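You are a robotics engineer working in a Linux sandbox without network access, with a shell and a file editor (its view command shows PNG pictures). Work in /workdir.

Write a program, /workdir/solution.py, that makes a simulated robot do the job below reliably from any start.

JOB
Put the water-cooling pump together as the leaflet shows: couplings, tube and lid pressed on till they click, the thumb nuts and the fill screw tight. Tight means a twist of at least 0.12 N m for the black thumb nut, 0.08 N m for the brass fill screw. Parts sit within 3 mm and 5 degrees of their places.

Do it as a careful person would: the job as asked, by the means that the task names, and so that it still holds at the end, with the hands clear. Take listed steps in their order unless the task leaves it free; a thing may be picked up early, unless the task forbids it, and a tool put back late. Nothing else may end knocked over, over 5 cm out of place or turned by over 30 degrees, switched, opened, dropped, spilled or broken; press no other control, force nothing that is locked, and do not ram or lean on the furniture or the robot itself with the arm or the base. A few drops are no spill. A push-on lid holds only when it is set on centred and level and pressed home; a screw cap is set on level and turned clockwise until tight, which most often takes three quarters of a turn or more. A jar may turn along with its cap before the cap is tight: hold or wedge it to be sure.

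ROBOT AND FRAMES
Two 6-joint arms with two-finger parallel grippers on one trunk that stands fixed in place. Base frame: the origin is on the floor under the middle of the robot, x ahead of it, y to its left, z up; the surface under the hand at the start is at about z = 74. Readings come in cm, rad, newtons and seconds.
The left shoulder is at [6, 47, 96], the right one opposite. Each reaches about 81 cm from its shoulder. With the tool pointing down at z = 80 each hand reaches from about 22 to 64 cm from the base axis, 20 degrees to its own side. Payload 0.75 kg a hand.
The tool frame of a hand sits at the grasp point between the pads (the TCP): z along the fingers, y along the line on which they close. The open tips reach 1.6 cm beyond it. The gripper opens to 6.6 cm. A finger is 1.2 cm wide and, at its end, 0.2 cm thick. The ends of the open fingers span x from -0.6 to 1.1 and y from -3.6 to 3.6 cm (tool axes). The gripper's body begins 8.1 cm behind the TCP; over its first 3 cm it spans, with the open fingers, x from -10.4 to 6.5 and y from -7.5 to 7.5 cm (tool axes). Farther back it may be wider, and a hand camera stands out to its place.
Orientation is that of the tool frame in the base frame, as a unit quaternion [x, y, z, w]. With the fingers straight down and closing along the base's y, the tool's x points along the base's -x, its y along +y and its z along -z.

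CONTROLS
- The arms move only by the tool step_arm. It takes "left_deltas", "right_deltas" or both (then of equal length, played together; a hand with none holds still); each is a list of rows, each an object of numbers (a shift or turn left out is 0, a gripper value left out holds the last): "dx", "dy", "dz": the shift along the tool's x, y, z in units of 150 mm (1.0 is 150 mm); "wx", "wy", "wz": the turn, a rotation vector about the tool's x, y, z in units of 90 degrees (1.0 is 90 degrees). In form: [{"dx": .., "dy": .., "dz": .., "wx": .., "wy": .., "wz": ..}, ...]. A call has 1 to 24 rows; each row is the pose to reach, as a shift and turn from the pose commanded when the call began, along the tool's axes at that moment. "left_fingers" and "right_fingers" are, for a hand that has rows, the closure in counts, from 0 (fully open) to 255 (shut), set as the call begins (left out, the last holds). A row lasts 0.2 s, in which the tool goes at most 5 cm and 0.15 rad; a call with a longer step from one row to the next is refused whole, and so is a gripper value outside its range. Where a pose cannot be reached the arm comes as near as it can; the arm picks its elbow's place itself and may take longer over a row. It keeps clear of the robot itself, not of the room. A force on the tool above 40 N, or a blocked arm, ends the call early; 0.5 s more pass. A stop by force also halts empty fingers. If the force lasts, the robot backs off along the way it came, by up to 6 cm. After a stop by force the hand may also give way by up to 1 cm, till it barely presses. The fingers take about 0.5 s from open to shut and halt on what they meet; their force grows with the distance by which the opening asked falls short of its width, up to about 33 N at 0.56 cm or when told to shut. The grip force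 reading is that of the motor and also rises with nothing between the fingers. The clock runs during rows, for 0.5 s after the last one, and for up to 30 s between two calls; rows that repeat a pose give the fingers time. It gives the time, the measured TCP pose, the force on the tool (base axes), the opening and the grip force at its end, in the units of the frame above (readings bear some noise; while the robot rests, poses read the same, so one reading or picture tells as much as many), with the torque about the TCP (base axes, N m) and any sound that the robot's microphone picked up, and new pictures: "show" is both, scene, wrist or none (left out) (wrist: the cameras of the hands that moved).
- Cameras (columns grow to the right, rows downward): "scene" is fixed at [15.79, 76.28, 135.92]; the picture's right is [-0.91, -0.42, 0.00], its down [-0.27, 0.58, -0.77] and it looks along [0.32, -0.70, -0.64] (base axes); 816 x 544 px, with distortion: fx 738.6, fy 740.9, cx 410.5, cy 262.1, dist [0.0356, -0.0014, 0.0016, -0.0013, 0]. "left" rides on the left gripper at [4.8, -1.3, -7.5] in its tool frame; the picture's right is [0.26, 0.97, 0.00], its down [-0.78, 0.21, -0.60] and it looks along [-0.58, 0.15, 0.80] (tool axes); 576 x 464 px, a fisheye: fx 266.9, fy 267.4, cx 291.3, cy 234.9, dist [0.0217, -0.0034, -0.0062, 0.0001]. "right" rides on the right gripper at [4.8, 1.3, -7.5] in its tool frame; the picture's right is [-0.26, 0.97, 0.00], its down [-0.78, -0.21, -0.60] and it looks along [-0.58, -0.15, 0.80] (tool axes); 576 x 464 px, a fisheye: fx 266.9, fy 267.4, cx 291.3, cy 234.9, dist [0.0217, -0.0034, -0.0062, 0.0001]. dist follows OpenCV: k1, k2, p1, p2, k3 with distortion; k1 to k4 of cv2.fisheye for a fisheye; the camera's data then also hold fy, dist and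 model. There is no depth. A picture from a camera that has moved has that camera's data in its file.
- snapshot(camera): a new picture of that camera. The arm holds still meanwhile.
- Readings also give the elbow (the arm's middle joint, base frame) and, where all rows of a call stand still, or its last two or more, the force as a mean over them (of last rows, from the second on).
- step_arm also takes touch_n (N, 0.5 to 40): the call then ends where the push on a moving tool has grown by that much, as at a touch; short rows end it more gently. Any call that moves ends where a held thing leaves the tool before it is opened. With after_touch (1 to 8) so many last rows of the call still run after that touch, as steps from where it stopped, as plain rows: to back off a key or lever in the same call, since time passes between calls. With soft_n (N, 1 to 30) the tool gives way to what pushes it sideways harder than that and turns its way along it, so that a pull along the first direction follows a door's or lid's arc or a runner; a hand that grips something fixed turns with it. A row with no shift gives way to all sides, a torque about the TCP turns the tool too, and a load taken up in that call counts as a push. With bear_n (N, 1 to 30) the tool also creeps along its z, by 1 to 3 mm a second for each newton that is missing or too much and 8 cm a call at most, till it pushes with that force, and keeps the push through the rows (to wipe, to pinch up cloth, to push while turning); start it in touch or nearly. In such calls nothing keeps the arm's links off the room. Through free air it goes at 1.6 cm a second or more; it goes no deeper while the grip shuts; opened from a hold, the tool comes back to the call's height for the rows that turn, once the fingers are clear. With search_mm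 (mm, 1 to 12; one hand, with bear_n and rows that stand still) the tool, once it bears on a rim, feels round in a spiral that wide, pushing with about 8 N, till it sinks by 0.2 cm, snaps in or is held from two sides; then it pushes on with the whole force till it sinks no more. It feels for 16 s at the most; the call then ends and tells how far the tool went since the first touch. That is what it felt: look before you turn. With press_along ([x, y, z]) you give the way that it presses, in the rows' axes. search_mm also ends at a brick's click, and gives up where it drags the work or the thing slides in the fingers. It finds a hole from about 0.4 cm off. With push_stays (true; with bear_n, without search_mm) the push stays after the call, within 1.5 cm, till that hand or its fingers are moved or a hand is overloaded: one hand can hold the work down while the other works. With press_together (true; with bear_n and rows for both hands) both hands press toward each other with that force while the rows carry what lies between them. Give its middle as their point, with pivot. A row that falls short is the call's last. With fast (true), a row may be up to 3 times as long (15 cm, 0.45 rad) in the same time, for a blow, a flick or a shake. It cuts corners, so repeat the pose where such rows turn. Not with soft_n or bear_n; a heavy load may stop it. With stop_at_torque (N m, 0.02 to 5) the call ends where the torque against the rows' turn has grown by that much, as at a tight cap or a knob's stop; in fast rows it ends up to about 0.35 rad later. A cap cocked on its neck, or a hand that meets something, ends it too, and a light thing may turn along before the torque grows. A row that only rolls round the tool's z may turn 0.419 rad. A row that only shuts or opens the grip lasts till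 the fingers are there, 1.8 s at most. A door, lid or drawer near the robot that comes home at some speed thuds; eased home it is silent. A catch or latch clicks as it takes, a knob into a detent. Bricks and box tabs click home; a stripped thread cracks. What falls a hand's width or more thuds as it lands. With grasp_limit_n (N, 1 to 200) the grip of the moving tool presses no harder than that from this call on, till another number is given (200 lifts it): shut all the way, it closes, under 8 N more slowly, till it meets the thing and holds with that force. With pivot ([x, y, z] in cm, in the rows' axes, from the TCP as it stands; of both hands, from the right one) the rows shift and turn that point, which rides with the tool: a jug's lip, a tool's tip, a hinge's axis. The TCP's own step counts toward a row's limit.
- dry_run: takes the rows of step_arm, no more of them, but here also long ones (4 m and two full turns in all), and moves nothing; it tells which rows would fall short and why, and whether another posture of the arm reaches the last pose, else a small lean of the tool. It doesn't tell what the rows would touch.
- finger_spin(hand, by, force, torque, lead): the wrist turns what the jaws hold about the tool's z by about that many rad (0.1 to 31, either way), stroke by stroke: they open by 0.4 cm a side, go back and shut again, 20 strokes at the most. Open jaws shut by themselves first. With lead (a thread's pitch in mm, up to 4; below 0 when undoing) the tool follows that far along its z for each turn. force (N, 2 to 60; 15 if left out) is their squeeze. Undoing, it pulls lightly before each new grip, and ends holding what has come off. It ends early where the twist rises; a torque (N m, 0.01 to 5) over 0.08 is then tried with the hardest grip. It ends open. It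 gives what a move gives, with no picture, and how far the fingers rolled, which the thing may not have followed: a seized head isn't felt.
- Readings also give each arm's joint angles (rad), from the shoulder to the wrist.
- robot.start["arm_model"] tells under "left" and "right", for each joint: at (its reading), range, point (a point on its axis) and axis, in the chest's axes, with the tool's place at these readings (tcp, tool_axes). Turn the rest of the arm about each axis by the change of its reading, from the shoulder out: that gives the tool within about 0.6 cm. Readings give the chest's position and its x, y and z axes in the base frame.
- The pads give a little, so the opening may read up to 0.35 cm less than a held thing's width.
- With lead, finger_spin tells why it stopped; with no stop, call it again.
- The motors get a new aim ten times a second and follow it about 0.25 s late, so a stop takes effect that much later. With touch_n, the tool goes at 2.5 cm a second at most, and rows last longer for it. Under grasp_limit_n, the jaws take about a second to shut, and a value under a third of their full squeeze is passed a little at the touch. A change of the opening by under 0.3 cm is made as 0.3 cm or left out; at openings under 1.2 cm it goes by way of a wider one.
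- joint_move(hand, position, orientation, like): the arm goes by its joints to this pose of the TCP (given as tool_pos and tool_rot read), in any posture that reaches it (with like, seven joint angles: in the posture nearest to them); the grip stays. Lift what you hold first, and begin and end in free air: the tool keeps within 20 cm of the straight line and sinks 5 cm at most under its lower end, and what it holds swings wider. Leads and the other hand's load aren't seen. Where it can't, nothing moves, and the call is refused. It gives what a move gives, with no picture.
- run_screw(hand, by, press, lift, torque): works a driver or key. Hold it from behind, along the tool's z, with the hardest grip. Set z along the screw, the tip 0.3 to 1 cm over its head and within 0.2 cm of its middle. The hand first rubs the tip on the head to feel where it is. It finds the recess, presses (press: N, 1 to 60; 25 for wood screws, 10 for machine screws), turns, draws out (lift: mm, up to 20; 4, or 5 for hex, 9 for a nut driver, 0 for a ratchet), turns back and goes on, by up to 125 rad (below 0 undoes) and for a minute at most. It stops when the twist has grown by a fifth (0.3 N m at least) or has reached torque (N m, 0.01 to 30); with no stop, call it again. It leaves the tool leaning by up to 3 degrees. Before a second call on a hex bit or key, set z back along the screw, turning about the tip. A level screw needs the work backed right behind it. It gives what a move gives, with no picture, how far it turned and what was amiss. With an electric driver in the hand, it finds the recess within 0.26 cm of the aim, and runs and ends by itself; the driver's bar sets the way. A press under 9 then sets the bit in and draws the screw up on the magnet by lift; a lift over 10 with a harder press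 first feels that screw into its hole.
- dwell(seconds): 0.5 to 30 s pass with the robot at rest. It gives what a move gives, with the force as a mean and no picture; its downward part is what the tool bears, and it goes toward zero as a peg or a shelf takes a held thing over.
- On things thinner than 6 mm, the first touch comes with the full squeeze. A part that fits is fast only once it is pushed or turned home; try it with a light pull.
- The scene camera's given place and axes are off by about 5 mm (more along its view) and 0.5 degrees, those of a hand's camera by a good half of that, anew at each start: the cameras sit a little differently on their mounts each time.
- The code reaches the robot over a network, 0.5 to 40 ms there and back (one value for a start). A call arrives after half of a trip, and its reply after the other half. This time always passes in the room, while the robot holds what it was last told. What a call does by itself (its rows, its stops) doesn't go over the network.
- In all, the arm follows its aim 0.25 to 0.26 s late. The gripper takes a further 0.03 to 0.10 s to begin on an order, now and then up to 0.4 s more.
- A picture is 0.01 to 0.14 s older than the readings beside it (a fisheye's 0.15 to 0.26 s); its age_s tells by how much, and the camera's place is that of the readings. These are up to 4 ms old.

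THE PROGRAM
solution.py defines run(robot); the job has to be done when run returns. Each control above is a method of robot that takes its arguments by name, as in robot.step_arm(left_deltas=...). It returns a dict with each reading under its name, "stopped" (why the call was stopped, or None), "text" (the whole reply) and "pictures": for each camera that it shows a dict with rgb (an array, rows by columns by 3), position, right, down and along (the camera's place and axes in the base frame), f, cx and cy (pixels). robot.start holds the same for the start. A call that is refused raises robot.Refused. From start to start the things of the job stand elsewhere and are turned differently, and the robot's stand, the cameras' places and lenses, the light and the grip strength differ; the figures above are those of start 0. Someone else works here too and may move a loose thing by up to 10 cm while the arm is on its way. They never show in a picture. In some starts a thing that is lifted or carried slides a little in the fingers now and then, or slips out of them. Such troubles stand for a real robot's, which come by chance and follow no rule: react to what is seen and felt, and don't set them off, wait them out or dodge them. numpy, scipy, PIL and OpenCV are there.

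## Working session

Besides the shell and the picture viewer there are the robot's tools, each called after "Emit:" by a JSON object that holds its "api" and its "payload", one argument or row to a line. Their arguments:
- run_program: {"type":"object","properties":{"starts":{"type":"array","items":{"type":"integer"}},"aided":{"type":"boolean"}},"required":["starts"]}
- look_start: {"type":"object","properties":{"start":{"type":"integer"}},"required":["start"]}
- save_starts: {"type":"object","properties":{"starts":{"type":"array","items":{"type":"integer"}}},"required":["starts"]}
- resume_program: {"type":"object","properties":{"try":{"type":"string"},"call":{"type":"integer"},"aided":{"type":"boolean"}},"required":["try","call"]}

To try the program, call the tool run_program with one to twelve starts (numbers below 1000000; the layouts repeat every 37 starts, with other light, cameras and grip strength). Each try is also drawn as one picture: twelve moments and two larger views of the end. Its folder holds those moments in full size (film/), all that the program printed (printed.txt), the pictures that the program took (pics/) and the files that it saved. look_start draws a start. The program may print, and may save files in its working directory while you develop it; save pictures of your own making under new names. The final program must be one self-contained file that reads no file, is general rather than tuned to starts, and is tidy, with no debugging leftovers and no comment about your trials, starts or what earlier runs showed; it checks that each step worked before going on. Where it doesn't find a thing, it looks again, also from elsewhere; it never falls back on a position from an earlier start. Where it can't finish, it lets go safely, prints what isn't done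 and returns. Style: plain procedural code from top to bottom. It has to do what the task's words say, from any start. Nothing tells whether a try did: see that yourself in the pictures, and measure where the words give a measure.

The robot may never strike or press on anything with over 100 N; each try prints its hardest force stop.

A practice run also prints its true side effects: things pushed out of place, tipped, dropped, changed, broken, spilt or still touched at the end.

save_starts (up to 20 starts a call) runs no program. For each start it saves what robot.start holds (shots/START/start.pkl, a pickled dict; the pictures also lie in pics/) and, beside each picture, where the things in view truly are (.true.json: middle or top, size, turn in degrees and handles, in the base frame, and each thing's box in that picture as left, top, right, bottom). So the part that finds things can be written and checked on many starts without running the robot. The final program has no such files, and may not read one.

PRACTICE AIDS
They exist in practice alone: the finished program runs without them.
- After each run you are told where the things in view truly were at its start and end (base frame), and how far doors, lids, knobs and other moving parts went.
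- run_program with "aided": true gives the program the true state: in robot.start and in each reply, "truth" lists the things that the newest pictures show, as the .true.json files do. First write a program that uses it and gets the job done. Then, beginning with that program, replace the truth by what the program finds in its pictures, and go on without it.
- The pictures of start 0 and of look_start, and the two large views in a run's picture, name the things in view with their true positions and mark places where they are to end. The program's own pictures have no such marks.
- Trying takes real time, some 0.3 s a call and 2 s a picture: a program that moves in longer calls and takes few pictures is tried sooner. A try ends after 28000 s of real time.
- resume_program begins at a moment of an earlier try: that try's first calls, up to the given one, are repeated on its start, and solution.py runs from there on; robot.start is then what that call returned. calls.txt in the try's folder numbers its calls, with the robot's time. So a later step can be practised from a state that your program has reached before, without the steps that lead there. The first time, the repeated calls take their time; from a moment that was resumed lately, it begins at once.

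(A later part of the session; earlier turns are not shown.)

```bash
cd /workdir && cat src/g_plan.py
```

```text
# ---------------------------------------------------------------- room for the hands

OBSTACLES = {}
# The trunk's front and top (x, z), and the balls on the hand (centre, radius) that the robot keeps off it.
TRUNK = np.array([16.7, 83.7])
TIP_CORNERS = [(-0.13, 0, 1.6), (0.835, 0, 1.6)]
HAND_BALLS = np.array([(x, side * y, z, r) for side in (1, -1) for x, y, z, r in (
    (0, 3.3, -1.6, 2.8), (0, 3.4, -5, 4), (0, 3.6, -9, 4.8), (-2, 1.1, -14, 6.3), (0, 0, -20, 6))])


def distance(shape, p):
    """Distance of points (in the shape's axes) from a shape; below zero inside it."""
    best = np.full(len(p), np.inf)
    for s in shape:
        if "low" in s:
            d = np.maximum(s["low"] - p, p - s["high"])
        else:
            r = np.linalg.norm(p[:, :2] - s["xy"], axis=1)
            d = np.c_[np.maximum(r - s["r"], s["bore"] - r if s["bore"] else -9),
                      np.maximum(s["z"][0] - p[:, 2], p[:, 2] - s["z"][1])]
        best = np.minimum(best, np.linalg.norm(np.maximum(d, 0), axis=1) + np.minimum(d.max(1), 0))
    return best


@functools.lru_cache(None)
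def hand_points(width):
    """Points on the gripper in the tool frame; the fourth column is the room that each needs."""
    points = []
    for back in (0, 0.7, 1.5, 2.5, 3.6, 5, 6.5, 8):
        for x in np.linspace(-0.13 - min(0.354 * back, 2.3), 0.835 + min(0.3 * back, 2), 3):
            for y in (max(0, min(0.15 * back - 0.3, 0.6)), min(0.23 + 0.41 * back, 3)):
                points += [(x, side * (width / 2 + y), 1.6 - back, 0.15 + 0.05 * back) for side in (1, -1)]
    for z in (-8.1, -11.1, -15):
        points += [(x, y, z, 1.0) for x in (-3.4, -1, 1, 3.4) for y in np.linspace(-7.5, 7.5, 8)]
        points += [(x, y, z, 1.0) for x in (-10.4, -8, -5.7, 5, 6.5) for y in (-3, 0, 3)]
    points += [(x, y, -6.8, 0.8) for x in (3.5, 6) for y in (-2, 0, 2)]
    points += [(0, 0, z, 6.0) for z in (-18, -22, -26)]
    return np.array(points)


@functools.lru_cache(None)
def thing_points(name):
    points = outline(SHAPES[kind(name)], 50 * X, 0.4 if kind(name) not in OBLONG else 1.0)[0]
    return np.c_[points, np.full(len(points), 0.2)]


def scenery(*without):
    """Everything that stands in the way, as shape, inverse pose, middle and radius."""
    items = [(shape_of(name), T) for name, T in THINGS.items() if name not in without] + list(OBSTACLES.values())
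    return [(shape, inv(T), at(T, centre), radius) for shape, T in items for centre, radius in [bounds(shape)]]


def room(world, T, points, limit=2.0):
    """The least gap, up to a limit, between the scenery and points that ride on pose T."""
    p, need = at(T, points[:, :3]), points[:, 3]
    for shape, back, centre, radius in world:
        near = np.linalg.norm(p - centre, axis=1) < radius + need + limit
        if near.any():
            limit = min(limit, (distance(shape, at(back, p[near])) - need[near]).min())
    return limit


def above_table(T, points):
    return (at(T, points[:, :3])[:, 2] - np.maximum(points[:, 3] - 0.2, 0)).min() - TABLE


def from_trunk(T):
    beyond = np.maximum(at(T, HAND_BALLS[:, :3])[:, ::2] - TRUNK, 0)
    return (np.hypot(*beyond.T) - HAND_BALLS[:, 3]).min()


def strain(hand, T, width, world, lift=2.5):
    """How awkward a pose of the hand is; infinite where it can't go there and lift off again."""
    q, points = joints_for(hand, T), hand_points(width)
    if q is None or joints_for(hand, shifted(T, lift * Z)) is None:
        return np.inf
    trunk = from_trunk(forward(hand, q)) if T[0, 3] < 40 else 9
    if above_table(T, points) < 0.03 or trunk < 0.1:
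        return np.inf
    free = room(world, T, points)
    if free < 0:
        return np.inf
    return (1 / (free + 0.25) + 4 * max(0, 0.65 - q[2]) + 0.1 * abs(q[5]) + 0.3 * abs(q[3])
            + 3 * max(0, q[4] - 1.9) + 2 * max(0, 0.4 - q[4]) + 1.5 * max(0, 1.8 - trunk))


def arm_gets_there(hand, T):
    """Asks the robot whether it would meet its own body at this pose."""
    arm = ARM[hand]
    over, goal = (backward(hand, shifted(T, d)) - arm["zero"] for d in (8 * Z, -0.2 * X - 0.2 * Z))
    base, path = forward(hand, arm["aim"]), list(np.linspace(arm["aim"], over, 21)[1:]) + [goal]
    text = call("dry_run", **{hand + "_deltas": [row(base, forward(hand, q)) for q in path]})["text"]
    return not re.search(r"\b%d\b.*\(row.*robot's body" % len(path), text)


# ---------------------------------------------------------------- planning

def hold(point, pad, opening, squeeze, across=None, side=0.0, floor=0.08):
    """The grip point on a part, its place on the pads (tool x, z), the opening before, the force, the part's axis
    along which the pads have to close, how far beside the point they do, and the least height of their tips."""
    return {"point": point, "pad": pad, "opening": opening, "squeeze": squeeze, "across": across, "side": side,
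            "floor": floor}


MOUNTING = {
    "impeller": hold((0, 0, 2.05), (0.35, 1.3), 5.2, 12),
    "ring": hold((0, 0, 0.2), (0.3, 1.48), 1.3, 8, side=2.25),
    "top": hold((-0.2, 0, 1.1), (0.25, 1.0), OPEN, 200, Y),
    "nut": hold((0, 0, 0.95), (0.2, 1.05), 3.0, 200),
    "coupling": hold((0, 0, 2.95), (0.35, 1.05), 3.0, 200),
    "strainer": hold((0, 0, 4.4), (0.35, 1.05), 3.2, 8),
    "tube": hold((0, 0, 3.0), (0.35, 0.5), 6.2, 200),
    "lid": hold((0, 0, 1.55), (0.35, 1.05), 6.4, 200),
    "screw": hold((0, 0, 1.65), (0.2, 1.1), 3.6, 200),
}
MOVING = {
    **MOUNTING, "body": hold((0, 0, 3.0), (0.35, 0.5), OPEN, 200, Y),
    "impeller": hold((0, 0, 1.7), (0.35, 1.0), 5.2, 15), "nut": hold((0, 0, 0.9), (0.35, 1.15), 3.0, 25),
    "coupling": hold((0, 0, 1.55), (0.35, 1.15), 3.0, 25), "tube": hold((0, 0, 5.8), (0.35, 0.4), 6.2, 25),
}
SPARE = {
    "body": [hold((x, 0, 3.0), (0.35, 0.5), OPEN, 200, Y) for x in (-5, -3, 3, 5)],
    "top": [hold((x, 0, 1.1), (0.25, 1.0), OPEN, 200, Y) for x in (-2.5, 2.5)]
    + [hold((*WELL, 2.75), (0.35, 1.3), 5.2, 200, floor=2.37)],
    "coupling": [hold((0, 0, 1.75), (0.35, 1.1), 5.2, 20, Z)],
    "tube": [hold((0, 0, z), (0.35, 0.4), 6.2, 200) for z in (2.5, 7.5)],
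}
SEATS = {"impeller": (*WELL, 2.78), "ring": (*WELL, 4.05), "top": (0, 0, 4.05),
         **{"nut %d" % (i + 1): (*xy, 6.24) for i, xy in enumerate(STUDS)},
         **{"coupling %d" % (i + 1): (*xy, 5.42) for i, xy in enumerate(PORTS)},
         "strainer": (*WELL, 6.2), "tube": (*WELL, 6.23), "lid": (*WELL, 14.4), "screw": (*WELL, 15.76)}
# How far over its seat a part must hover to be clear of the pump.
HOVER = {"impeller": 2.2, "ring": 1.3, "top": 3.3, "nut": 1.1, "coupling": 1.3, "strainer": 1.6, "tube": 6.2,
         "lid": 1.4, "screw": 1.3}
OBLONG = ("body", "top")
THREADED = ("nut", "screw")
PRESSED = ("coupling", "tube", "lid")
YAWS = np.arange(24) * 15 * DEG
SLANTS = [(skew, 0) for skew in (30, -30, 42, -42)] + list(itertools.product((0, 15, -15), (0, 12, -12, 21, -21, 30, -30)))
FAILED = []


def stance(T):
    """1 for upright, 0 for lying, -1 for upside down."""
    return int(T[2, 2] > 0.7) - int(T[2, 2] < -0.7)


def pump():
    """Where the pump is, or where it is about to be moved."""
    return STATE.get("pump goal", {**LAST_SEEN, **THINGS}["body"])


def by_cost(options):
    return sorted(options, key=lambda option: option["cost"])


def closing_headings(P, across):
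    """The level directions along which the pads can close on a thing at P; None if any will do."""
    if across is None and abs(P[2, 2]) > 0.99:
        return None
    line = np.cross(Z, P[:3, 2]) if across is None else P[:3, :3] @ across
    return [heading(line), heading(-line)] if abs(line[2]) < 0.4 else []


def upward(T):
    """The steepest direction along the pads of a tool at T, scaled to a rise of one."""
    up = Z - T[2, 1] * T[:3, 1]
    return up / up[2]


def grasps(name, P, holds, pitches, world, hands=HANDS, slants=((0, 0),)):
    """The ways to take a thing that rests at P, the best first. A slant is a skew and a sideways lean in degrees."""
    found = []
    for grip in holds:
        (x, z), lines = grip["pad"], closing_headings(P, grip["across"])
        rolls = not stance(P) and grip["across"] is None
        yaws = [(yaw, 0, 0) for yaw in YAWS] if lines is None else [
            (line + (90 + skew) * DEG, skew, lean) for line in lines for skew, lean in slants if rolls or not lean]
        for hand, pitch, (yaw, skew, lean), y in itertools.product(hands, pitches, yaws, {grip["side"], -grip["side"]}):
            R = rot(lean * DEG * way(yaw)) @ pointing(yaw, pitch * DEG)
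            opening = min(OPEN, grip["opening"] + abs(skew) / 30)
            point, pad = at(P, grip["point"]), [0.35 + 0.35 * np.sign(pitch * grip["side"]) if pitch else x, y, z]
            T = frame(point - R @ pad, R)
            tips = at(T, TIP_CORNERS)[:, 2].min() - abs(R[2, 1]) * (opening / 2 + 0.23)
            T = shifted(T, max(0, TABLE + grip["floor"] - tips) * upward(T))
            if lean and at(inv(T), point)[2] > 1.35:
                continue
            cost = strain(hand, T, opening, world) + abs(pitch) / 30 + abs(skew) / 15 + abs(lean) / 20
            if cost < np.inf:
                cost += 0.4 * (grip is not holds[0])
                cost += 2 * sum(h == hand and norm(gap(U, T) * [1, 1, 1, 3, 3, 3]) < 1.5 for h, U in FAILED)
                found.append({"cost": cost, "hand": hand, "tool": T, "pitch": pitch, "skew": skew, "hold": grip,
                              "opening": opening, "grip": squared(inv(T) @ P, grip), "place": None})
    return by_cost(found)


def squared(pose, grip):
    """The pose in the tool frame that a thing takes when the pads close on it."""
    point = at(pose, grip["point"])
    if grip["side"]:
        return shifted(pose, (np.sign(point[1]) * (grip["side"] - 0.02) - point[1]) * Y)
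    axis = pose[:3, 2] if grip["across"] is None else pose[:3, :3] @ grip["across"]
    turn = align(axis, unit(axis * ([1, 0, 1] if grip["across"] is None else Y)))
    return twisted(pose, np.r_[-point[1] * Y, rotvec(turn)], point)


def girth(name, plan):
    """The opening at which the pads meet a thing that is grasped as planned."""
    widths = np.arange(plan["opening"], 0, -0.05)
    pads = np.stack(np.meshgrid((0, 0.2, 0.35, 0.5, 0.7), widths / 2, (0.6, 1.0, 1.3, 1.55)), -1).reshape(-1, 3)
    touch = distance(SHAPES[kind(name)], at(inv(plan["grip"]), pads)).reshape(len(widths), -1).min(1) < 0
    return widths[touch.argmax()] if touch.any() else 0.4


def seat_hands(name, B, far=59.0):
    """The hands that can hold a part upright over its seat."""
    seat, grip, arm = at(B, SEATS[name]), MOUNTING[kind(name)], ARM["left"]
    wrist = seat[2] + grip["point"][2] + grip["pad"][1] + HOVER[kind(name)] + 1.5 + arm["links"][2] - arm["shoulder"][2]
    return [hand for hand in HANDS if 24 < stretch(hand, seat) < np.sqrt(far ** 2 - wrist ** 2) and seat[0] > 25]


def seat_poses(name, hand, grip, world):
    """The poses of a part on its seat in which this hand can hold it, the best first."""
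    B, part, found = pump(), kind(name), []
    seat, opening = at(B, SEATS[name]), MOUNTING[part]["opening"]
    for turn in (0,) if part == "top" else YAWS:
        P = frame(seat, B[:3, :3] @ spin(turn))
        T = shifted(P @ inv(grip), (1.3 if part == "ring" else 0.2) * Z)
        if part in THREADED and (room(world, T, hand_points(opening)) < 0 or from_trunk(T) < 0):
            return []
        cost = strain(hand, T, opening, world, HOVER[part] + 1.3)
        if cost < np.inf:
            wrist = joints_for(hand, T)[5]  # the arm is softest sideways, so that is where the pads should brace a part
            cost += 0.6 * wrist * (part in THREADED) + 2.5 * np.sin(wrist) ** 2 * (part in PRESSED)
            found.append({"cost": cost + 0.5 * unit(B[:2, 3] - seat[:2]) @ T[:2, 0], "pose": P})
    return by_cost(found)


def mounting_plans(name, P, world, seated):
    """The grasps that take an upright part straight to its seat. The dict seated remembers the seat's costs."""
    plans = []
    pitches, hands = ((0, 20, 35), HANDS) if name == "top" else ((0,), seat_hands(name, pump()))
    for grasp in grasps(name, P, [MOUNTING[kind(name)]], pitches, world, hands) if P[2, 2] > 0.99 else ():
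        grip = grasp["grip"]
        key = (grasp["hand"], round(grip[1, 3]), grasp["pitch"], name == "top" and grip[0, 0] > 0)
        if key not in seated:
            seated[key] = seat_poses(name, grasp["hand"], grip, scenery(name))
        if seated[key]:
            plans.append({**grasp, "cost": grasp["cost"] + seated[key][0]["cost"]})
    return by_cost(plans)


def resting(name, R, spot, level=TABLE):
    """The pose of a thing that rests on a level surface with its middle over a spot."""
    P = frame((0, 0, 0), R)
    low = at(P, thing_points(name)[:, :3])[:, 2].min()
    return frame(np.r_[(spot - middle(name, P))[:2], level - low], R)


def spots():
    grid = np.array([(x, y, TABLE) for x in range(25, 60, 2) for y in range(-44, 46, 2)], float)
    return grid[on_mat(grid) > 4]


def tipping_grasps(name, P, world):
    """The grasps after which a quarter turn of the wrist brings the part nearer to upright."""
    found = grasps(name, P, [MOVING[kind(name)]], (48, 52, 56, -34, -38, -42), world)
    return [g for g in found if stance(P) or g["tool"][:2, 2] @ P[:2, 2] < 0]


def progress(name, P, world, seated):
    """3: ready to be mounted, 2: upright, 1: can be stood up, 0: none of these."""
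    if stance(P) == 1:
        return 3 if mounting_plans(name, P, world, seated) else 2
    return int(stance(P) == 0 and bool(tipping_grasps(name, P, world)))


def placing(name, grasp, turn, spot, wanted, world, seated):
    """The grasp with a pose on this spot that gets the part as far as wanted, or None."""
    hand, pitch, grip, points, tried = grasp["hand"], grasp["pitch"], grasp["grip"], thing_points(name), 0
    best = radial(hand, spot)
    if name == "top" and not turn:
        best = heading(pump()[:3, 0]) - heading(pointing(0, pitch * DEG) @ grip[:3, 0])
    for yaw in best + np.array([0, 30, -30, 60, -60, 90, -90, 120, -120, 150, -150, 180]) * DEG:
        R = pointing(yaw, (pitch - turn * np.sign(pitch)) * DEG)
        if joints_for(hand, frame(spot + 2 * Z, R)) is None:
            continue
        R = R @ grip[:3, :3]
        P = resting(name, align(R[:, 2], np.sign(R[2, 2]) * Z if stance(R) else unit(R[:, 2] * [1, 1, 0])) @ R, spot)
        T, opening = P @ inv(grip), grasp["hold"]["opening"]
        if (strain(hand, T, opening, world) < 3.5 and room(world, T, hand_points(opening)) > 0.7
                and room(world, P, points) > 1.2 and on_mat(at(P, points[:, :3])).min() > 1):
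            if progress(name, P, world, seated) >= wanted:
                return {**grasp, "place": P}
            tried += 1
            if stance(P) == 1 and name != "top" or tried > 5:
                return None


def placings(name, options, turn, wanted, keep_off=()):
    """The best few ways to put a part down after one of these grasps and a turn of the wrist."""
    picks = list({(g["hand"], g["pitch"], id(g["hold"])): g for g in options[::-1]}.values())
    places, world, seated = spots(), scenery(name) + list(keep_off), {}
    free = np.min([distance(shape, at(back, places + z * Z)) for shape, back, _, _ in world for z in (0.3, 2)], 0)
    free = np.minimum(free - 0.5 * bounds(SHAPES[kind(name)])[1], 8)
    away = np.linalg.norm(places - middle(name), axis=1)
    takers = (seat_hands(name, pump()) if wanted > 1 else ()) or HANDS
    awkward = np.array([min(abs(stretch(hand, s) - 44) for hand in takers) for s in places])
    cost = 6 / np.maximum(free, 0.1) + 0.06 * awkward + 0.02 * away
    usable = (free > 1.5) & (awkward < (13.5 if wanted == 3 else 30)) & (away > (0 if turn else 6))
    tries = by_cost({"cost": cost[i] + g["cost"], "spot": places[i], "grasp": g} for i in np.flatnonzero(usable) for g in picks
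                    if stretch(g["hand"], places[i]) < 60 + 0.3 * max(0, g["pitch"] - turn * np.sign(g["pitch"])))
    plans = (placing(name, t["grasp"], turn, t["spot"], wanted, world, seated) for t in tries[:500])
    return itertools.islice(filter(None, plans), 3)


def moving_grasps(name, world):
    """The plain ways to take a part only to move it, or else the awkward ones."""
    P, plain = THINGS[name], [MOVING[kind(name)]]
    return grasps(name, P, plain, (0, 20, 35, 48, 56, -20), world) or grasps(
        name, P, plain + SPARE.get(kind(name), []), (0, 20, 35, 48, 53, 58, 64, -20, -35), world, HANDS, SLANTS)


def relay_plans(name, keep_off=()):
    """Ways to put a part down elsewhere, nearer to being mounted where that can be."""
    P, world = THINGS[name], scenery()
    level = moving_grasps(name, world)
    tipping = [] if stance(P) == 1 else tipping_grasps(name, P, world)
    stages = {1: [(level, 0, 3), (level, 0, 2)], 0: [(tipping, 90, 3), (tipping, 90, 2), (level, 0, 1), (level, 0, 0)],
              -1: [(tipping, 90, 1), (level, 0, 0)]}[stance(P)]
    for stage in stages:
        yield from placings(name, *stage, keep_off)


def in_the_way(name):
    """The fewest loose things without which this part could be grasped, and the room that the hand would need."""
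    loose = [thing for thing in (*SEATS, "body") if thing in THINGS and thing not in (name, "ring")]
    near = sorted(loose, key=lambda t: norm(middle(t) - middle(name)) - bounds(shape_of(t))[1])[:5]
    groups = [group for count in (1, 2) for group in itertools.combinations(near, count)] + [near]
    for group in sorted(groups, key=lambda g: len(g) + 2 * ("body" in g)):
        for grasp in moving_grasps(name, scenery(*group))[:1]:
            T = grasp["tool"] @ frame(-6 * Z)
            return group, ([box(22, 19, -12, 12, "clear")], inv(T), T[:3, 3], 19.0)
    return (), None


def needs_relay(name, B):
    P = THINGS[name]
    return stance(P) != 1 or all(stretch(hand, P[:3, 3]) > 58.5 for hand in seat_hands(name, B))


def pump_cost(B):
    """About how much work the rest of the job takes with the pump at B."""
    cost = 0.0
    for name in SEATS:
        if name not in MOUNTED or name in TURNED:
            hands = seat_hands(name, B, 57.8)
            if not hands:
                return np.inf
            cost += 0.015 * max(0, min(stretch(hand, at(B, SEATS[name])) for hand in hands) - 48)
            if name in THINGS:
                cost += needs_relay(name, B) * {"ring": 3, "top": 2}.get(name, 0.5)
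    return cost


def slide_path(B, P):
    twist = gap(B, P)
    count = int(norm(twist[:3]) / 1.5 + abs(twist[5]) / 0.2) + 2
    return [twisted(B, share * twist, B[:3, 3]) for share in np.linspace(0, 1, count)]


def pump_plans(must):
    """Ways to slide the pump to where the job is easier, each with the parts that have to make room."""
    B, plans = THINGS["body"], []
    marks = {name: at(T, thing_points(name)[::2, :3]) for name, T in THINGS.items() if name != "body"}
    for name, (shape, T) in OBSTACLES.items():
        points = at(T, outline(shape, 50 * X, 1.0)[0])
        marks[name] = points[points[:, 2] < TABLE + 8]
    names, first = list(marks), np.cumsum([0] + [len(m) for m in marks.values()])[:-1]
    marks, plate = np.vstack(list(marks.values())), SHAPES["body"][0]["high"]
    fixed = np.array([name not in SEATS or name == "ring" for name in names])
    wanted = np.array([3.0 if name in OBSTACLES or name == "ring" else 1.5 for name in names])

    def gaps(T):
        beyond = np.maximum(np.abs(at(inv(T), marks)[:, :2]) - plate[:2], 0)
        return np.minimum.reduceat(np.hypot(*beyond.T), first)

    places, now = [], gaps(B)
    for spot, turn in itertools.product(spots(), np.arange(-90, 91, 22.5) * DEG):
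        P = frame(np.r_[spot[:2], B[2, 3]], spin(turn) @ B[:3, :3])
        if min(stretch(hand, spot) for hand in HANDS) < 57 and 4 * must < norm(spot - B[:3, 3]) < 30:
            if (gaps(P) > wanted)[fixed].all() and on_mat(at(P, thing_points("body")[:, :3])).min() > 1.5:
                places.append({"cost": pump_cost(P) + 0.05 * norm(spot - B[:3, 3]) + 0.4 * abs(turn), "place": P})
    picks = grasps("body", B, [MOVING["body"]] + SPARE["body"], (0, 15, 30, 40, 50), scenery())
    limit = 99 if must else pump_cost(B) - 1.5
    walls = [item for item, name in zip(scenery("body"), [n for n in THINGS if n != "body"] + list(OBSTACLES))
             if name not in SEATS]
    for option in by_cost(places):
        if option["cost"] > limit:
            break
        P, path = option["place"], slide_path(B, option["place"])
        along = np.array([gaps(T) for T in path])
        hit = (along.min(0) < np.minimum(1.0, now - 0.1)) | (along[-1] < wanted)
        blockers = [name for name, h in zip(names, hit) if h]
        cost = option["cost"] + 0.15 * np.maximum(0, 4 - along[-1])[~hit].sum()
        if hit[fixed].any() or cost > limit:
            continue
        cost += sum(0.3 if needs_relay(name, P) else 0.8 for name in blockers) + ("top" in blockers)
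        for grasp in picks if cost < limit else ():
            effort = max(strain(grasp["hand"], T @ inv(B) @ grasp["tool"], OPEN, walls) for T in path[::-2])
            if effort < np.inf:
                plans.append({**grasp, "cost": cost + 0.2 * (effort + grasp["cost"]), "place": P, "blockers": blockers})
                limit = min(limit, plans[-1]["cost"])
    return by_cost(plans)
```

```bash
cd /workdir && cat src/h_handle.py
```

```text
# ---------------------------------------------------------------- getting about

def open_to(hand, width):
    play(hand, [ARM[hand]["aim"]] * 2, **{hand + "_fingers": int(np.clip(38.2 * (OPEN - width), 0, 255))})


def shut(hand, force):
    play(hand, [ARM[hand]["aim"]] * 3, **{hand + "_fingers": 255}, grasp_limit_n=force)


def settle(hand, T, tolerance=0.1, tries=3):
    """Moves to T until the readings show the tool within the tolerance. Returns what is left."""
    for _ in range(tries):
        move(hand, T, 1.2)
        miss = norm(gap(T, tool(hand))[:3] * [1, 1, 0.7])
        if miss < tolerance:
            break
    return miss


def rise(hand, height, pace=1.5):
    """Lifts the tool straight up, as far as the arm reaches."""
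    for up in np.arange(height, 0.3, -1.0):
        if joints_for(hand, shifted(tool(hand), up * Z), 0.01) is not None:
            move(hand, shifted(tool(hand), up * Z), pace)
            return


def open_wide(hand):
    """Opens the empty hand fully, after rising to where there is room for that."""
    widths = np.arange(OPEN, ARM[hand]["width"] + 0.2, -1.0)
    if len(widths):
        points, world = np.vstack([hand_points(round(width, 1)) for width in widths]), scenery()
        rise(hand, next((up for up in range(12) if room(world, shifted(tool(hand), up * Z), points) > 0.4), 12))
        open_to(hand, OPEN)


def loaded_points(hand):
    """The points of the gripper and of what it holds, in the tool frame."""
    arm = ARM[hand]
    points = hand_points(round(arm["width"], 1))
    if not arm["held"]:
        return points
    load = thing_points(arm["held"])
    return np.vstack([points, np.c_[at(arm["grip"], load[:, :3]), load[:, 3]]])


def leg_room(hand, A, B, arc, world, points):
    """The least gap around the hand on its way from A to B."""
    count = int(max(norm(gap(A, B)[:3]) / 1.5, np.abs(backward(hand, A) - backward(hand, B)).max() / 0.12)) + 2
    least = 2.0
    for share in np.linspace(0, 1, count):
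        T = between(hand, A, B, share, arc)
        if from_trunk(T) < -0.6:
            return -1.0
        least = min(least, room(world, T, points), above_table(T, points))
    return least


def lifted(hand, T, z):
    """The reachable pose at height z that is nearest to being straight over T."""
    for back in (0, 2, 4, 7, 10, 14):
        U = shifted(T, max(0, z - T[2, 3]) * Z - back * way(radial(hand, T[:3, 3])))
        if joints_for(hand, U, 0.0) is not None:
            return U


def route(hand, start, goal, world, points):
    """The lowest clear way between two poses: its least gap, and its legs as (pose, arc)."""
    first, last = (max(0, 1.3 - min(room(world, T, points), above_table(T, points))) for T in (start, goal))
    best = (-9.0, [(goal, True)])
    for z in max(start[2, 3], goal[2, 3]) + np.array([0, 2, 4, 7, 10, 14, 18, 23]):
        A, B = lifted(hand, start, z), lifted(hand, goal, z)
        if A is None or B is None:
            continue
        far = norm(gap(A, B)[:2]) > 1.5 or norm(gap(A, B)[3:]) > 0.15
        least = min(leg_room(hand, A, B, True, world, points) + (0 if far else max(first, last)),
                    leg_room(hand, start, A, False, world, points) + first,
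                    leg_room(hand, B, goal, False, world, points) + last)
        best = max(best, (least, [(A, False), (B, True), (goal, False)]), key=lambda b: b[0])
        if least >= 1.2:
            break
    return best


def home(hand):
    return frame((27, 43 if hand == "left" else -43, 103), pointing(0))


def travel(hand, goal, pace=3.5):
    """Takes the hand to a pose by a clear way, with the other hand out of it."""
    if STATE["busy"] != hand:
        travel(other(hand), home(other(hand)))
    STATE["busy"] = hand
    world, points = scenery(ARM[hand]["held"]), loaded_points(hand)
    least, legs = route(hand, tool(hand), goal, world, points)
    if least < 1.2:
        via = frame(ARM[hand]["shoulder"] + 40 * way(0.6 * radial(hand, goal[:3, 3])) + 4 * Z, pointing(0))
        first, second = route(hand, tool(hand), via, world, points), route(hand, via, goal, world, points)
        if min(first[0], second[0]) > least + 0.2:
            least, legs = min(first[0], second[0]), first[1] + second[1]
    if least < 0:
        raise Mishap("there is no clear way")
    for T, arc in legs:
        if norm(gap(tool(hand), T) * [1, 1, 1, 10, 10, 10]) > 0.5:
            move(hand, T, pace if arc else 0.7 * pace, arc=arc)


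def below_top(name, T):
    """How far the fingertips of a tool at T are below the top of a thing."""
    points = outline(shape_of(name), 50 * X, 1.0)[0]
    return at(THINGS[name], points)[:, 2].max() - at(T, [0.35, 0, 1.6])[2]


def view_over(hand, name, T):
    """A pose near grasp T from which the camera sees the thing well."""
    points, world = at(THINGS[name], thing_points(name)[:, :3]), scenery()
    clear, ahead = below_top(name, T), np.cross(T[:3, 1], Z)
    best = (-9, shifted(T, 2.5 * upward(T)))
    for up, back in itertools.product((2.5, 4.5, 1.2, 0.6), (0, 2, 4, 6, 9, -2, -4)):
        U = shifted(T, (clear + up) * upward(T) - back * ahead)
        worth = in_view(hand, U, points).mean() - 0.015 * abs(back) - 0.02 * abs(up - 2.5)
        if worth > best[0] and strain(hand, U, OPEN, world, 0) < np.inf:
            best = (worth, U)
    return best[1]


# ---------------------------------------------------------------- taking and putting down

COLLAR = 2.1
SWINGS = (0.25, -0.25, 0.55, -0.55, 0.9, -0.9)


def flipped(name, T):
    """A round thing's pose after it is turned end over end."""
    return twisted(T, np.r_[0, 0, 0, np.pi * unit(np.cross(T[:3, 2], Z + 0.1 * X))], middle(name, T))


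def shows_bore(pic, name):
    """Whether the upper face of a standing nut is its underside, which has a dark hole."""
    face = middle(name) + 0.7 * Z
    inner, outer = (sample(pic["rgb"], project(pic, [face + r * way(yaw) for yaw in YAWS])).mean() for r in (0.08, 0.52))
    return inner < 0.5 * outer


def check_place(pic, name, reach):
    """Updates the pose of a resting thing from a close picture."""
    P = THINGS[name]
    spread = (0.6, 0.06, 0.006 if stance(P) else 0.03, 0.12)
    T, score, count, _ = relocate(pic, name, P, spread, reach)
    if score < CONVINCING[kind(name)]:
        looser = relocate(pic, name, P, (0.6, 0.3, 0.03, 0.12), reach)
        if looser[1] > score + 0.1:
            T, score, count, _ = looser
    note("check", name, score, count, gap(P, T))
    if kind(name) == "coupling":
        U, rival, _, _ = refit(pic, name, flipped(name, P), spread, reach)
        note("flipped", rival)
        T, score = (U, rival) if rival > score + 0.1 else (T, score)
    THINGS[name] = T
    show(pic, name)
    if score < CONVINCING[kind(name)] - 0.13 or count < 15:
        THINGS[name] = P
        forget(name)
        raise Mishap("the %s is not where it was" % name)
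    if kind(name) == "nut" and stance(T) == (1 if shows_bore(pic, name) else -1):
        THINGS[name] = flipped(name, T)


def check_width(hand):
    arm = ARM[hand]
    name = arm["held"]
    if not max(0.15, arm["girth"] - 0.6) < arm["width"] < arm["girth"] + 0.45:
        if arm["width"] < 0.15:
            forget(name)
        raise Mishap("the %s is not in the fingers as it should be" % name)


def check_grip(hand, pic):
    """Updates the pose of the held thing, as it was taken or as it has slid since. False if it isn't made out."""
    check_width(hand)
    arm, T = ARM[hand], tool(hand)
    name, taken = arm["held"], T @ arm["taken"]
    turn, pad = np.kron(np.eye(2), T[:3, :3]), at(T, [0.35, 0, 1.1])
    shape, near, enough = shape_of(name), neighbours(pic, name, taken), CONVINCING[kind(name)]
    firm = (0.15, 0.04, 0.1, 0.04, 0.04, 0.08) if name == "ring" else (0.15, 0.04, 0.06, 0.008, 0.015, 0.02)
    expected = max(10, 0.6 * len(edges(pic, shape, taken, near)["local"]))

    def fitted(start, anchor, spread):
        U, worth, count, _ = fit(pic, shape, start, (anchor, pad, turn @ np.diag(spread) ** 2 @ turn.T), near, (8, 4, 2))
        return U, worth * min(1.0, np.sqrt(count / expected))

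    def sought(starts, swing):
        spread = (0.6, 0.04, 0.6, firm[3], swing, firm[5])
        return max((fitted(slide(pic, shape, S, 24, near)[1], S, spread) for S in starts), key=lambda f: f[1])

    P, score = fitted(THINGS[name], taken, firm)
    if score < enough + 0.1:
        slid, rival = sought([shifted(taken, -drop * Z) for drop in np.arange(0, bounds(shape)[1], 0.6)], firm[4])
        swung = sought([twisted(taken, np.r_[0, 0, 0, angle * T[:3, 1]], pad) for angle in SWINGS], 0.3)
        if swung[1] > rival + 0.1 and norm(gap(taken, swung[0])[3:]) > 0.15:
            slid, rival = swung
        note("rival", score, rival, gap(arm["taken"], inv(T) @ slid))
        if rival > max(score + 0.15, enough - 0.08):
            P, score, arm["taken"] = slid, rival, inv(T) @ slid
    note("grip", name, score, gap(arm["plan"]["grip"], inv(T) @ P), arm["width"])
    if score > enough - 0.2:
        arm["grip"], THINGS[name] = inv(T) @ P, P
    show(pic, name)
    return score > enough - 0.2


def close_on(name, plan):
    hand, hold = plan["hand"], plan["hold"]
    grip = squared(inv(tool(hand)) @ THINGS[name], hold)
    if hold is MOUNTING["coupling"]:  # with the fingertips down on its collar it can't tip when it is pressed in
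        shut(hand, 3)
        play(hand, [pressing(hand, shifted(tool(hand), -0.3 * Z), force) for force in (2, 5, 8, 9, 9, 9)])
        note("collar", at(tool(hand), [0.35, 0, 1.6])[2] - TABLE, ARM[hand]["force"], ARM[hand]["width"])
        grip = frame(np.r_[grip[:2, 3], 1.6 + COLLAR], align(grip[:3, 2], -Z) @ grip[:3, :3])
    shut(hand, hold["squeeze"])
    ARM[hand].update(held=name, plan=plan, grip=grip, taken=grip, girth=girth(name, plan))
    note("took", name, ARM[hand]["width"], ARM[hand]["girth"])


def grasp_at(name, plan):
    """Looks at a thing from close by and closes the fingers on it as planned."""
    hand, before = plan["hand"], THINGS[name]
    FAILED.append((hand, plan["tool"]))
    open_wide(hand)
    travel(hand, view_over(hand, name, plan["tool"]))
    check_place(look(hand), name, 25)
    point, moved = at(before, plan["hold"]["point"]), gap(before, THINGS[name])
    turn = moved[5] if kind(name) in OBLONG or not stance(before) else 0
    T = twisted(plan["tool"], np.r_[at(THINGS[name], plan["hold"]["point"]) - point, 0, 0, turn], point)
    if (norm(moved * [1, 1, 1, 4, 4, 4]) > 2 or joints_for(hand, T, 0.0) is None
            or room(scenery(), T, hand_points(plan["opening"])) < -0.2):
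        raise Mishap("the %s lies a little elsewhere" % name)
    if plan["opening"] < OPEN - 0.2:
        open_to(hand, plan["opening"])
    over = shifted(T, min(below_top(name, T) + 0.8, tool(hand)[2, 3] - T[2, 3]) * upward(T))
    if norm(gap(tool(hand), over)[:2]) > 3:
        travel(hand, over)
    settle(hand, over, 0.2, 2)
    if settle(hand, T, 0.12) > 0.45:
        raise Mishap("the fingers do not get down to the %s" % name)
    close_on(name, plan)
    try:
        check_width(hand)
    except Mishap:
        ARM[hand]["held"] = None
        open_to(hand, plan["opening"])
        raise
    FAILED.pop()


def take(name, plan):
    grasp_at(name, plan)
    rise(plan["hand"], 3.0)
    check_grip(plan["hand"], look(plan["hand"]))


def holding(hand, P):
    """The tool pose that holds the held thing at P."""
    return P @ inv(ARM[hand]["grip"])


def release(hand, width):
    arm = ARM[hand]
    play(hand, [arm["q"] - SAG])
    arm["held"] = None
    open_to(hand, width)


def step_back(hand, name):
    """Takes the open hand off a thing and a picture of it."""
    T = tool(hand)
    rise(hand, 1.5, 0.7)
    rise(hand, below_top(name, tool(hand)) + 1.0)
    open_wide(hand)
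    travel(hand, view_over(hand, name, T))
    return look(hand)


def landing(plan):
    """The tool pose that rests the held thing on its place, as level as the hand can hold it there."""
    hand, P = plan["hand"], plan["place"]
    name, grip = ARM[hand]["held"], ARM[hand]["grip"][:3, :3]
    slid = rotvec(plan["grip"][:3, :3].T @ grip)
    for share in np.linspace(0, 1, 6):
        T = holding(hand, resting(name, P[:3, :3] @ rot(share * slid), middle(name, P)))
        free = above_table(T, hand_points(plan["opening"]))
        if joints_for(hand, T, 0.0) is not None and free > -0.2:
            break
    return shifted(T, max(0, -0.2 - free) * Z)


def set_down(plan):
    """Puts the held thing on the table as planned and sees how it has come to rest."""
    hand = plan["hand"]
    name = ARM[hand]["held"]
    travel(hand, shifted(landing(plan), 2.0 * Z))
    margin = -0.1 if check_grip(hand, look(hand)) else 0.5
    T = landing(plan)
    settle(hand, shifted(T, (0.6 + margin) * Z), 0.3, 2)
    move(hand, shifted(tool(hand), (T[2, 3] + margin - tool(hand)[2, 3]) * Z), 0.5)
    note("down", name, gap(plan["place"], THINGS[name]))
    check_width(hand)
    release(hand, plan["hold"]["opening"])
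    THINGS[name] = resting(name, plan["place"][:3, :3], middle(name))
    check_place(step_back(hand, name), name, 12)


def put_away(hand):
    """Puts down what the hand holds, wherever there is room."""
    arm = ARM[hand]
    name, plan = arm["held"], arm["plan"]
    options = [{**plan, "grip": arm["grip"], "pitch": pitch} for pitch in {plan["pitch"], 0, 52, -34}]
    stages = [(options, 0, wanted) for wanted in (3, 2, 1, 0)] + [([plan], 0, 0)]
    found = next(itertools.chain.from_iterable(placings(name, *stage) for stage in stages), None)
    if found is None:
        raise Mishap("there is no room to put the %s down" % name)
    set_down(found)


def first_possible(plans):
    return next((plan for plan in itertools.islice(plans, 30) if arm_gets_there(plan["hand"], plan["tool"])), None)


def relay(name, keep_off=()):
    """Puts a part, or else what keeps the hand from it, on a better spot."""
    plan = first_possible(relay_plans(name, keep_off))
    blockers, needed = ((), None) if plan else in_the_way(name)
    for blocker in blockers:
        if blocker == "body" and "pump goal" not in STATE:
            return place_pump(True)
        plan = blocker != "body" and first_possible(relay_plans(blocker, [*keep_off, needed]))
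        if plan:
            name = blocker
            break
    if not plan:
        raise Mishap("the %s can't be grasped" % name)
    note("relay", name, plan["hand"], plan["tool"][:3, 3], plan["pitch"], plan["skew"], plan["place"][:3, 3])
    take(name, plan)
    set_down(plan)


def bring(name):
    """Gets a part upright into a hand that can mount it, by way of the table where needed. Returns that hand."""
    for relays in range(7):
        if relays == 4 and stance(THINGS[name]) == 1 and not mounting_plans(name, THINGS[name], scenery(), {}):
            place_pump(True)
        plan = first_possible(mounting_plans(name, THINGS[name], scenery(), {}))
        if plan:
            note("bring", name, plan["hand"], plan["tool"][:3, 3])
            take(name, plan)
            return plan["hand"]
        relay(name)
    raise Mishap("the %s does not get to the pump" % name)


def level(B):
    return frame(np.r_[B[:2, 3], TABLE], spin(heading(B[:3, 0])))


def slide_pump(plan):
    """Draws the pump, which is too heavy to carry, over the mat."""
    hand = plan["hand"]
    grasp_at("body", plan)
    start, goal = tool(hand), holding(hand, plan["place"])
    goal[2, 3] = start[2, 3] + 0.5
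    try:
        move(hand, shifted(start, 0.5 * Z), 0.5)
        move(hand, goal, 1.0)
        note("slid", gap(goal, tool(hand)), ARM[hand]["force"])
    finally:
        release(hand, OPEN)
        THINGS["body"] = level(THINGS["body"])
    check_place(step_back(hand, "body"), "body", 25)


def place_pump(must):
    """Moves the pump to where the hands can work on it from above, if that is needed or pays."""
    for _ in range(12):
        plan = first_possible(pump_plans(must or pump_cost(THINGS["body"]) == np.inf))
        if plan is None:
            return
        note("pump", plan["hand"], plan["pitch"], plan["place"][:3, 3], plan["blockers"], plan["cost"])
        if not plan["blockers"]:
            return slide_pump(plan)
        shape = SHAPES["body"]
        swept = [(shape, inv(T), T[:3, 3], 11.0) for T in slide_path(THINGS["body"], plan["place"])[::-2]]
        STATE["pump goal"] = plan["place"]
        try:
            relay(plan["blockers"][0], swept)
        finally:
            del STATE["pump goal"]
```

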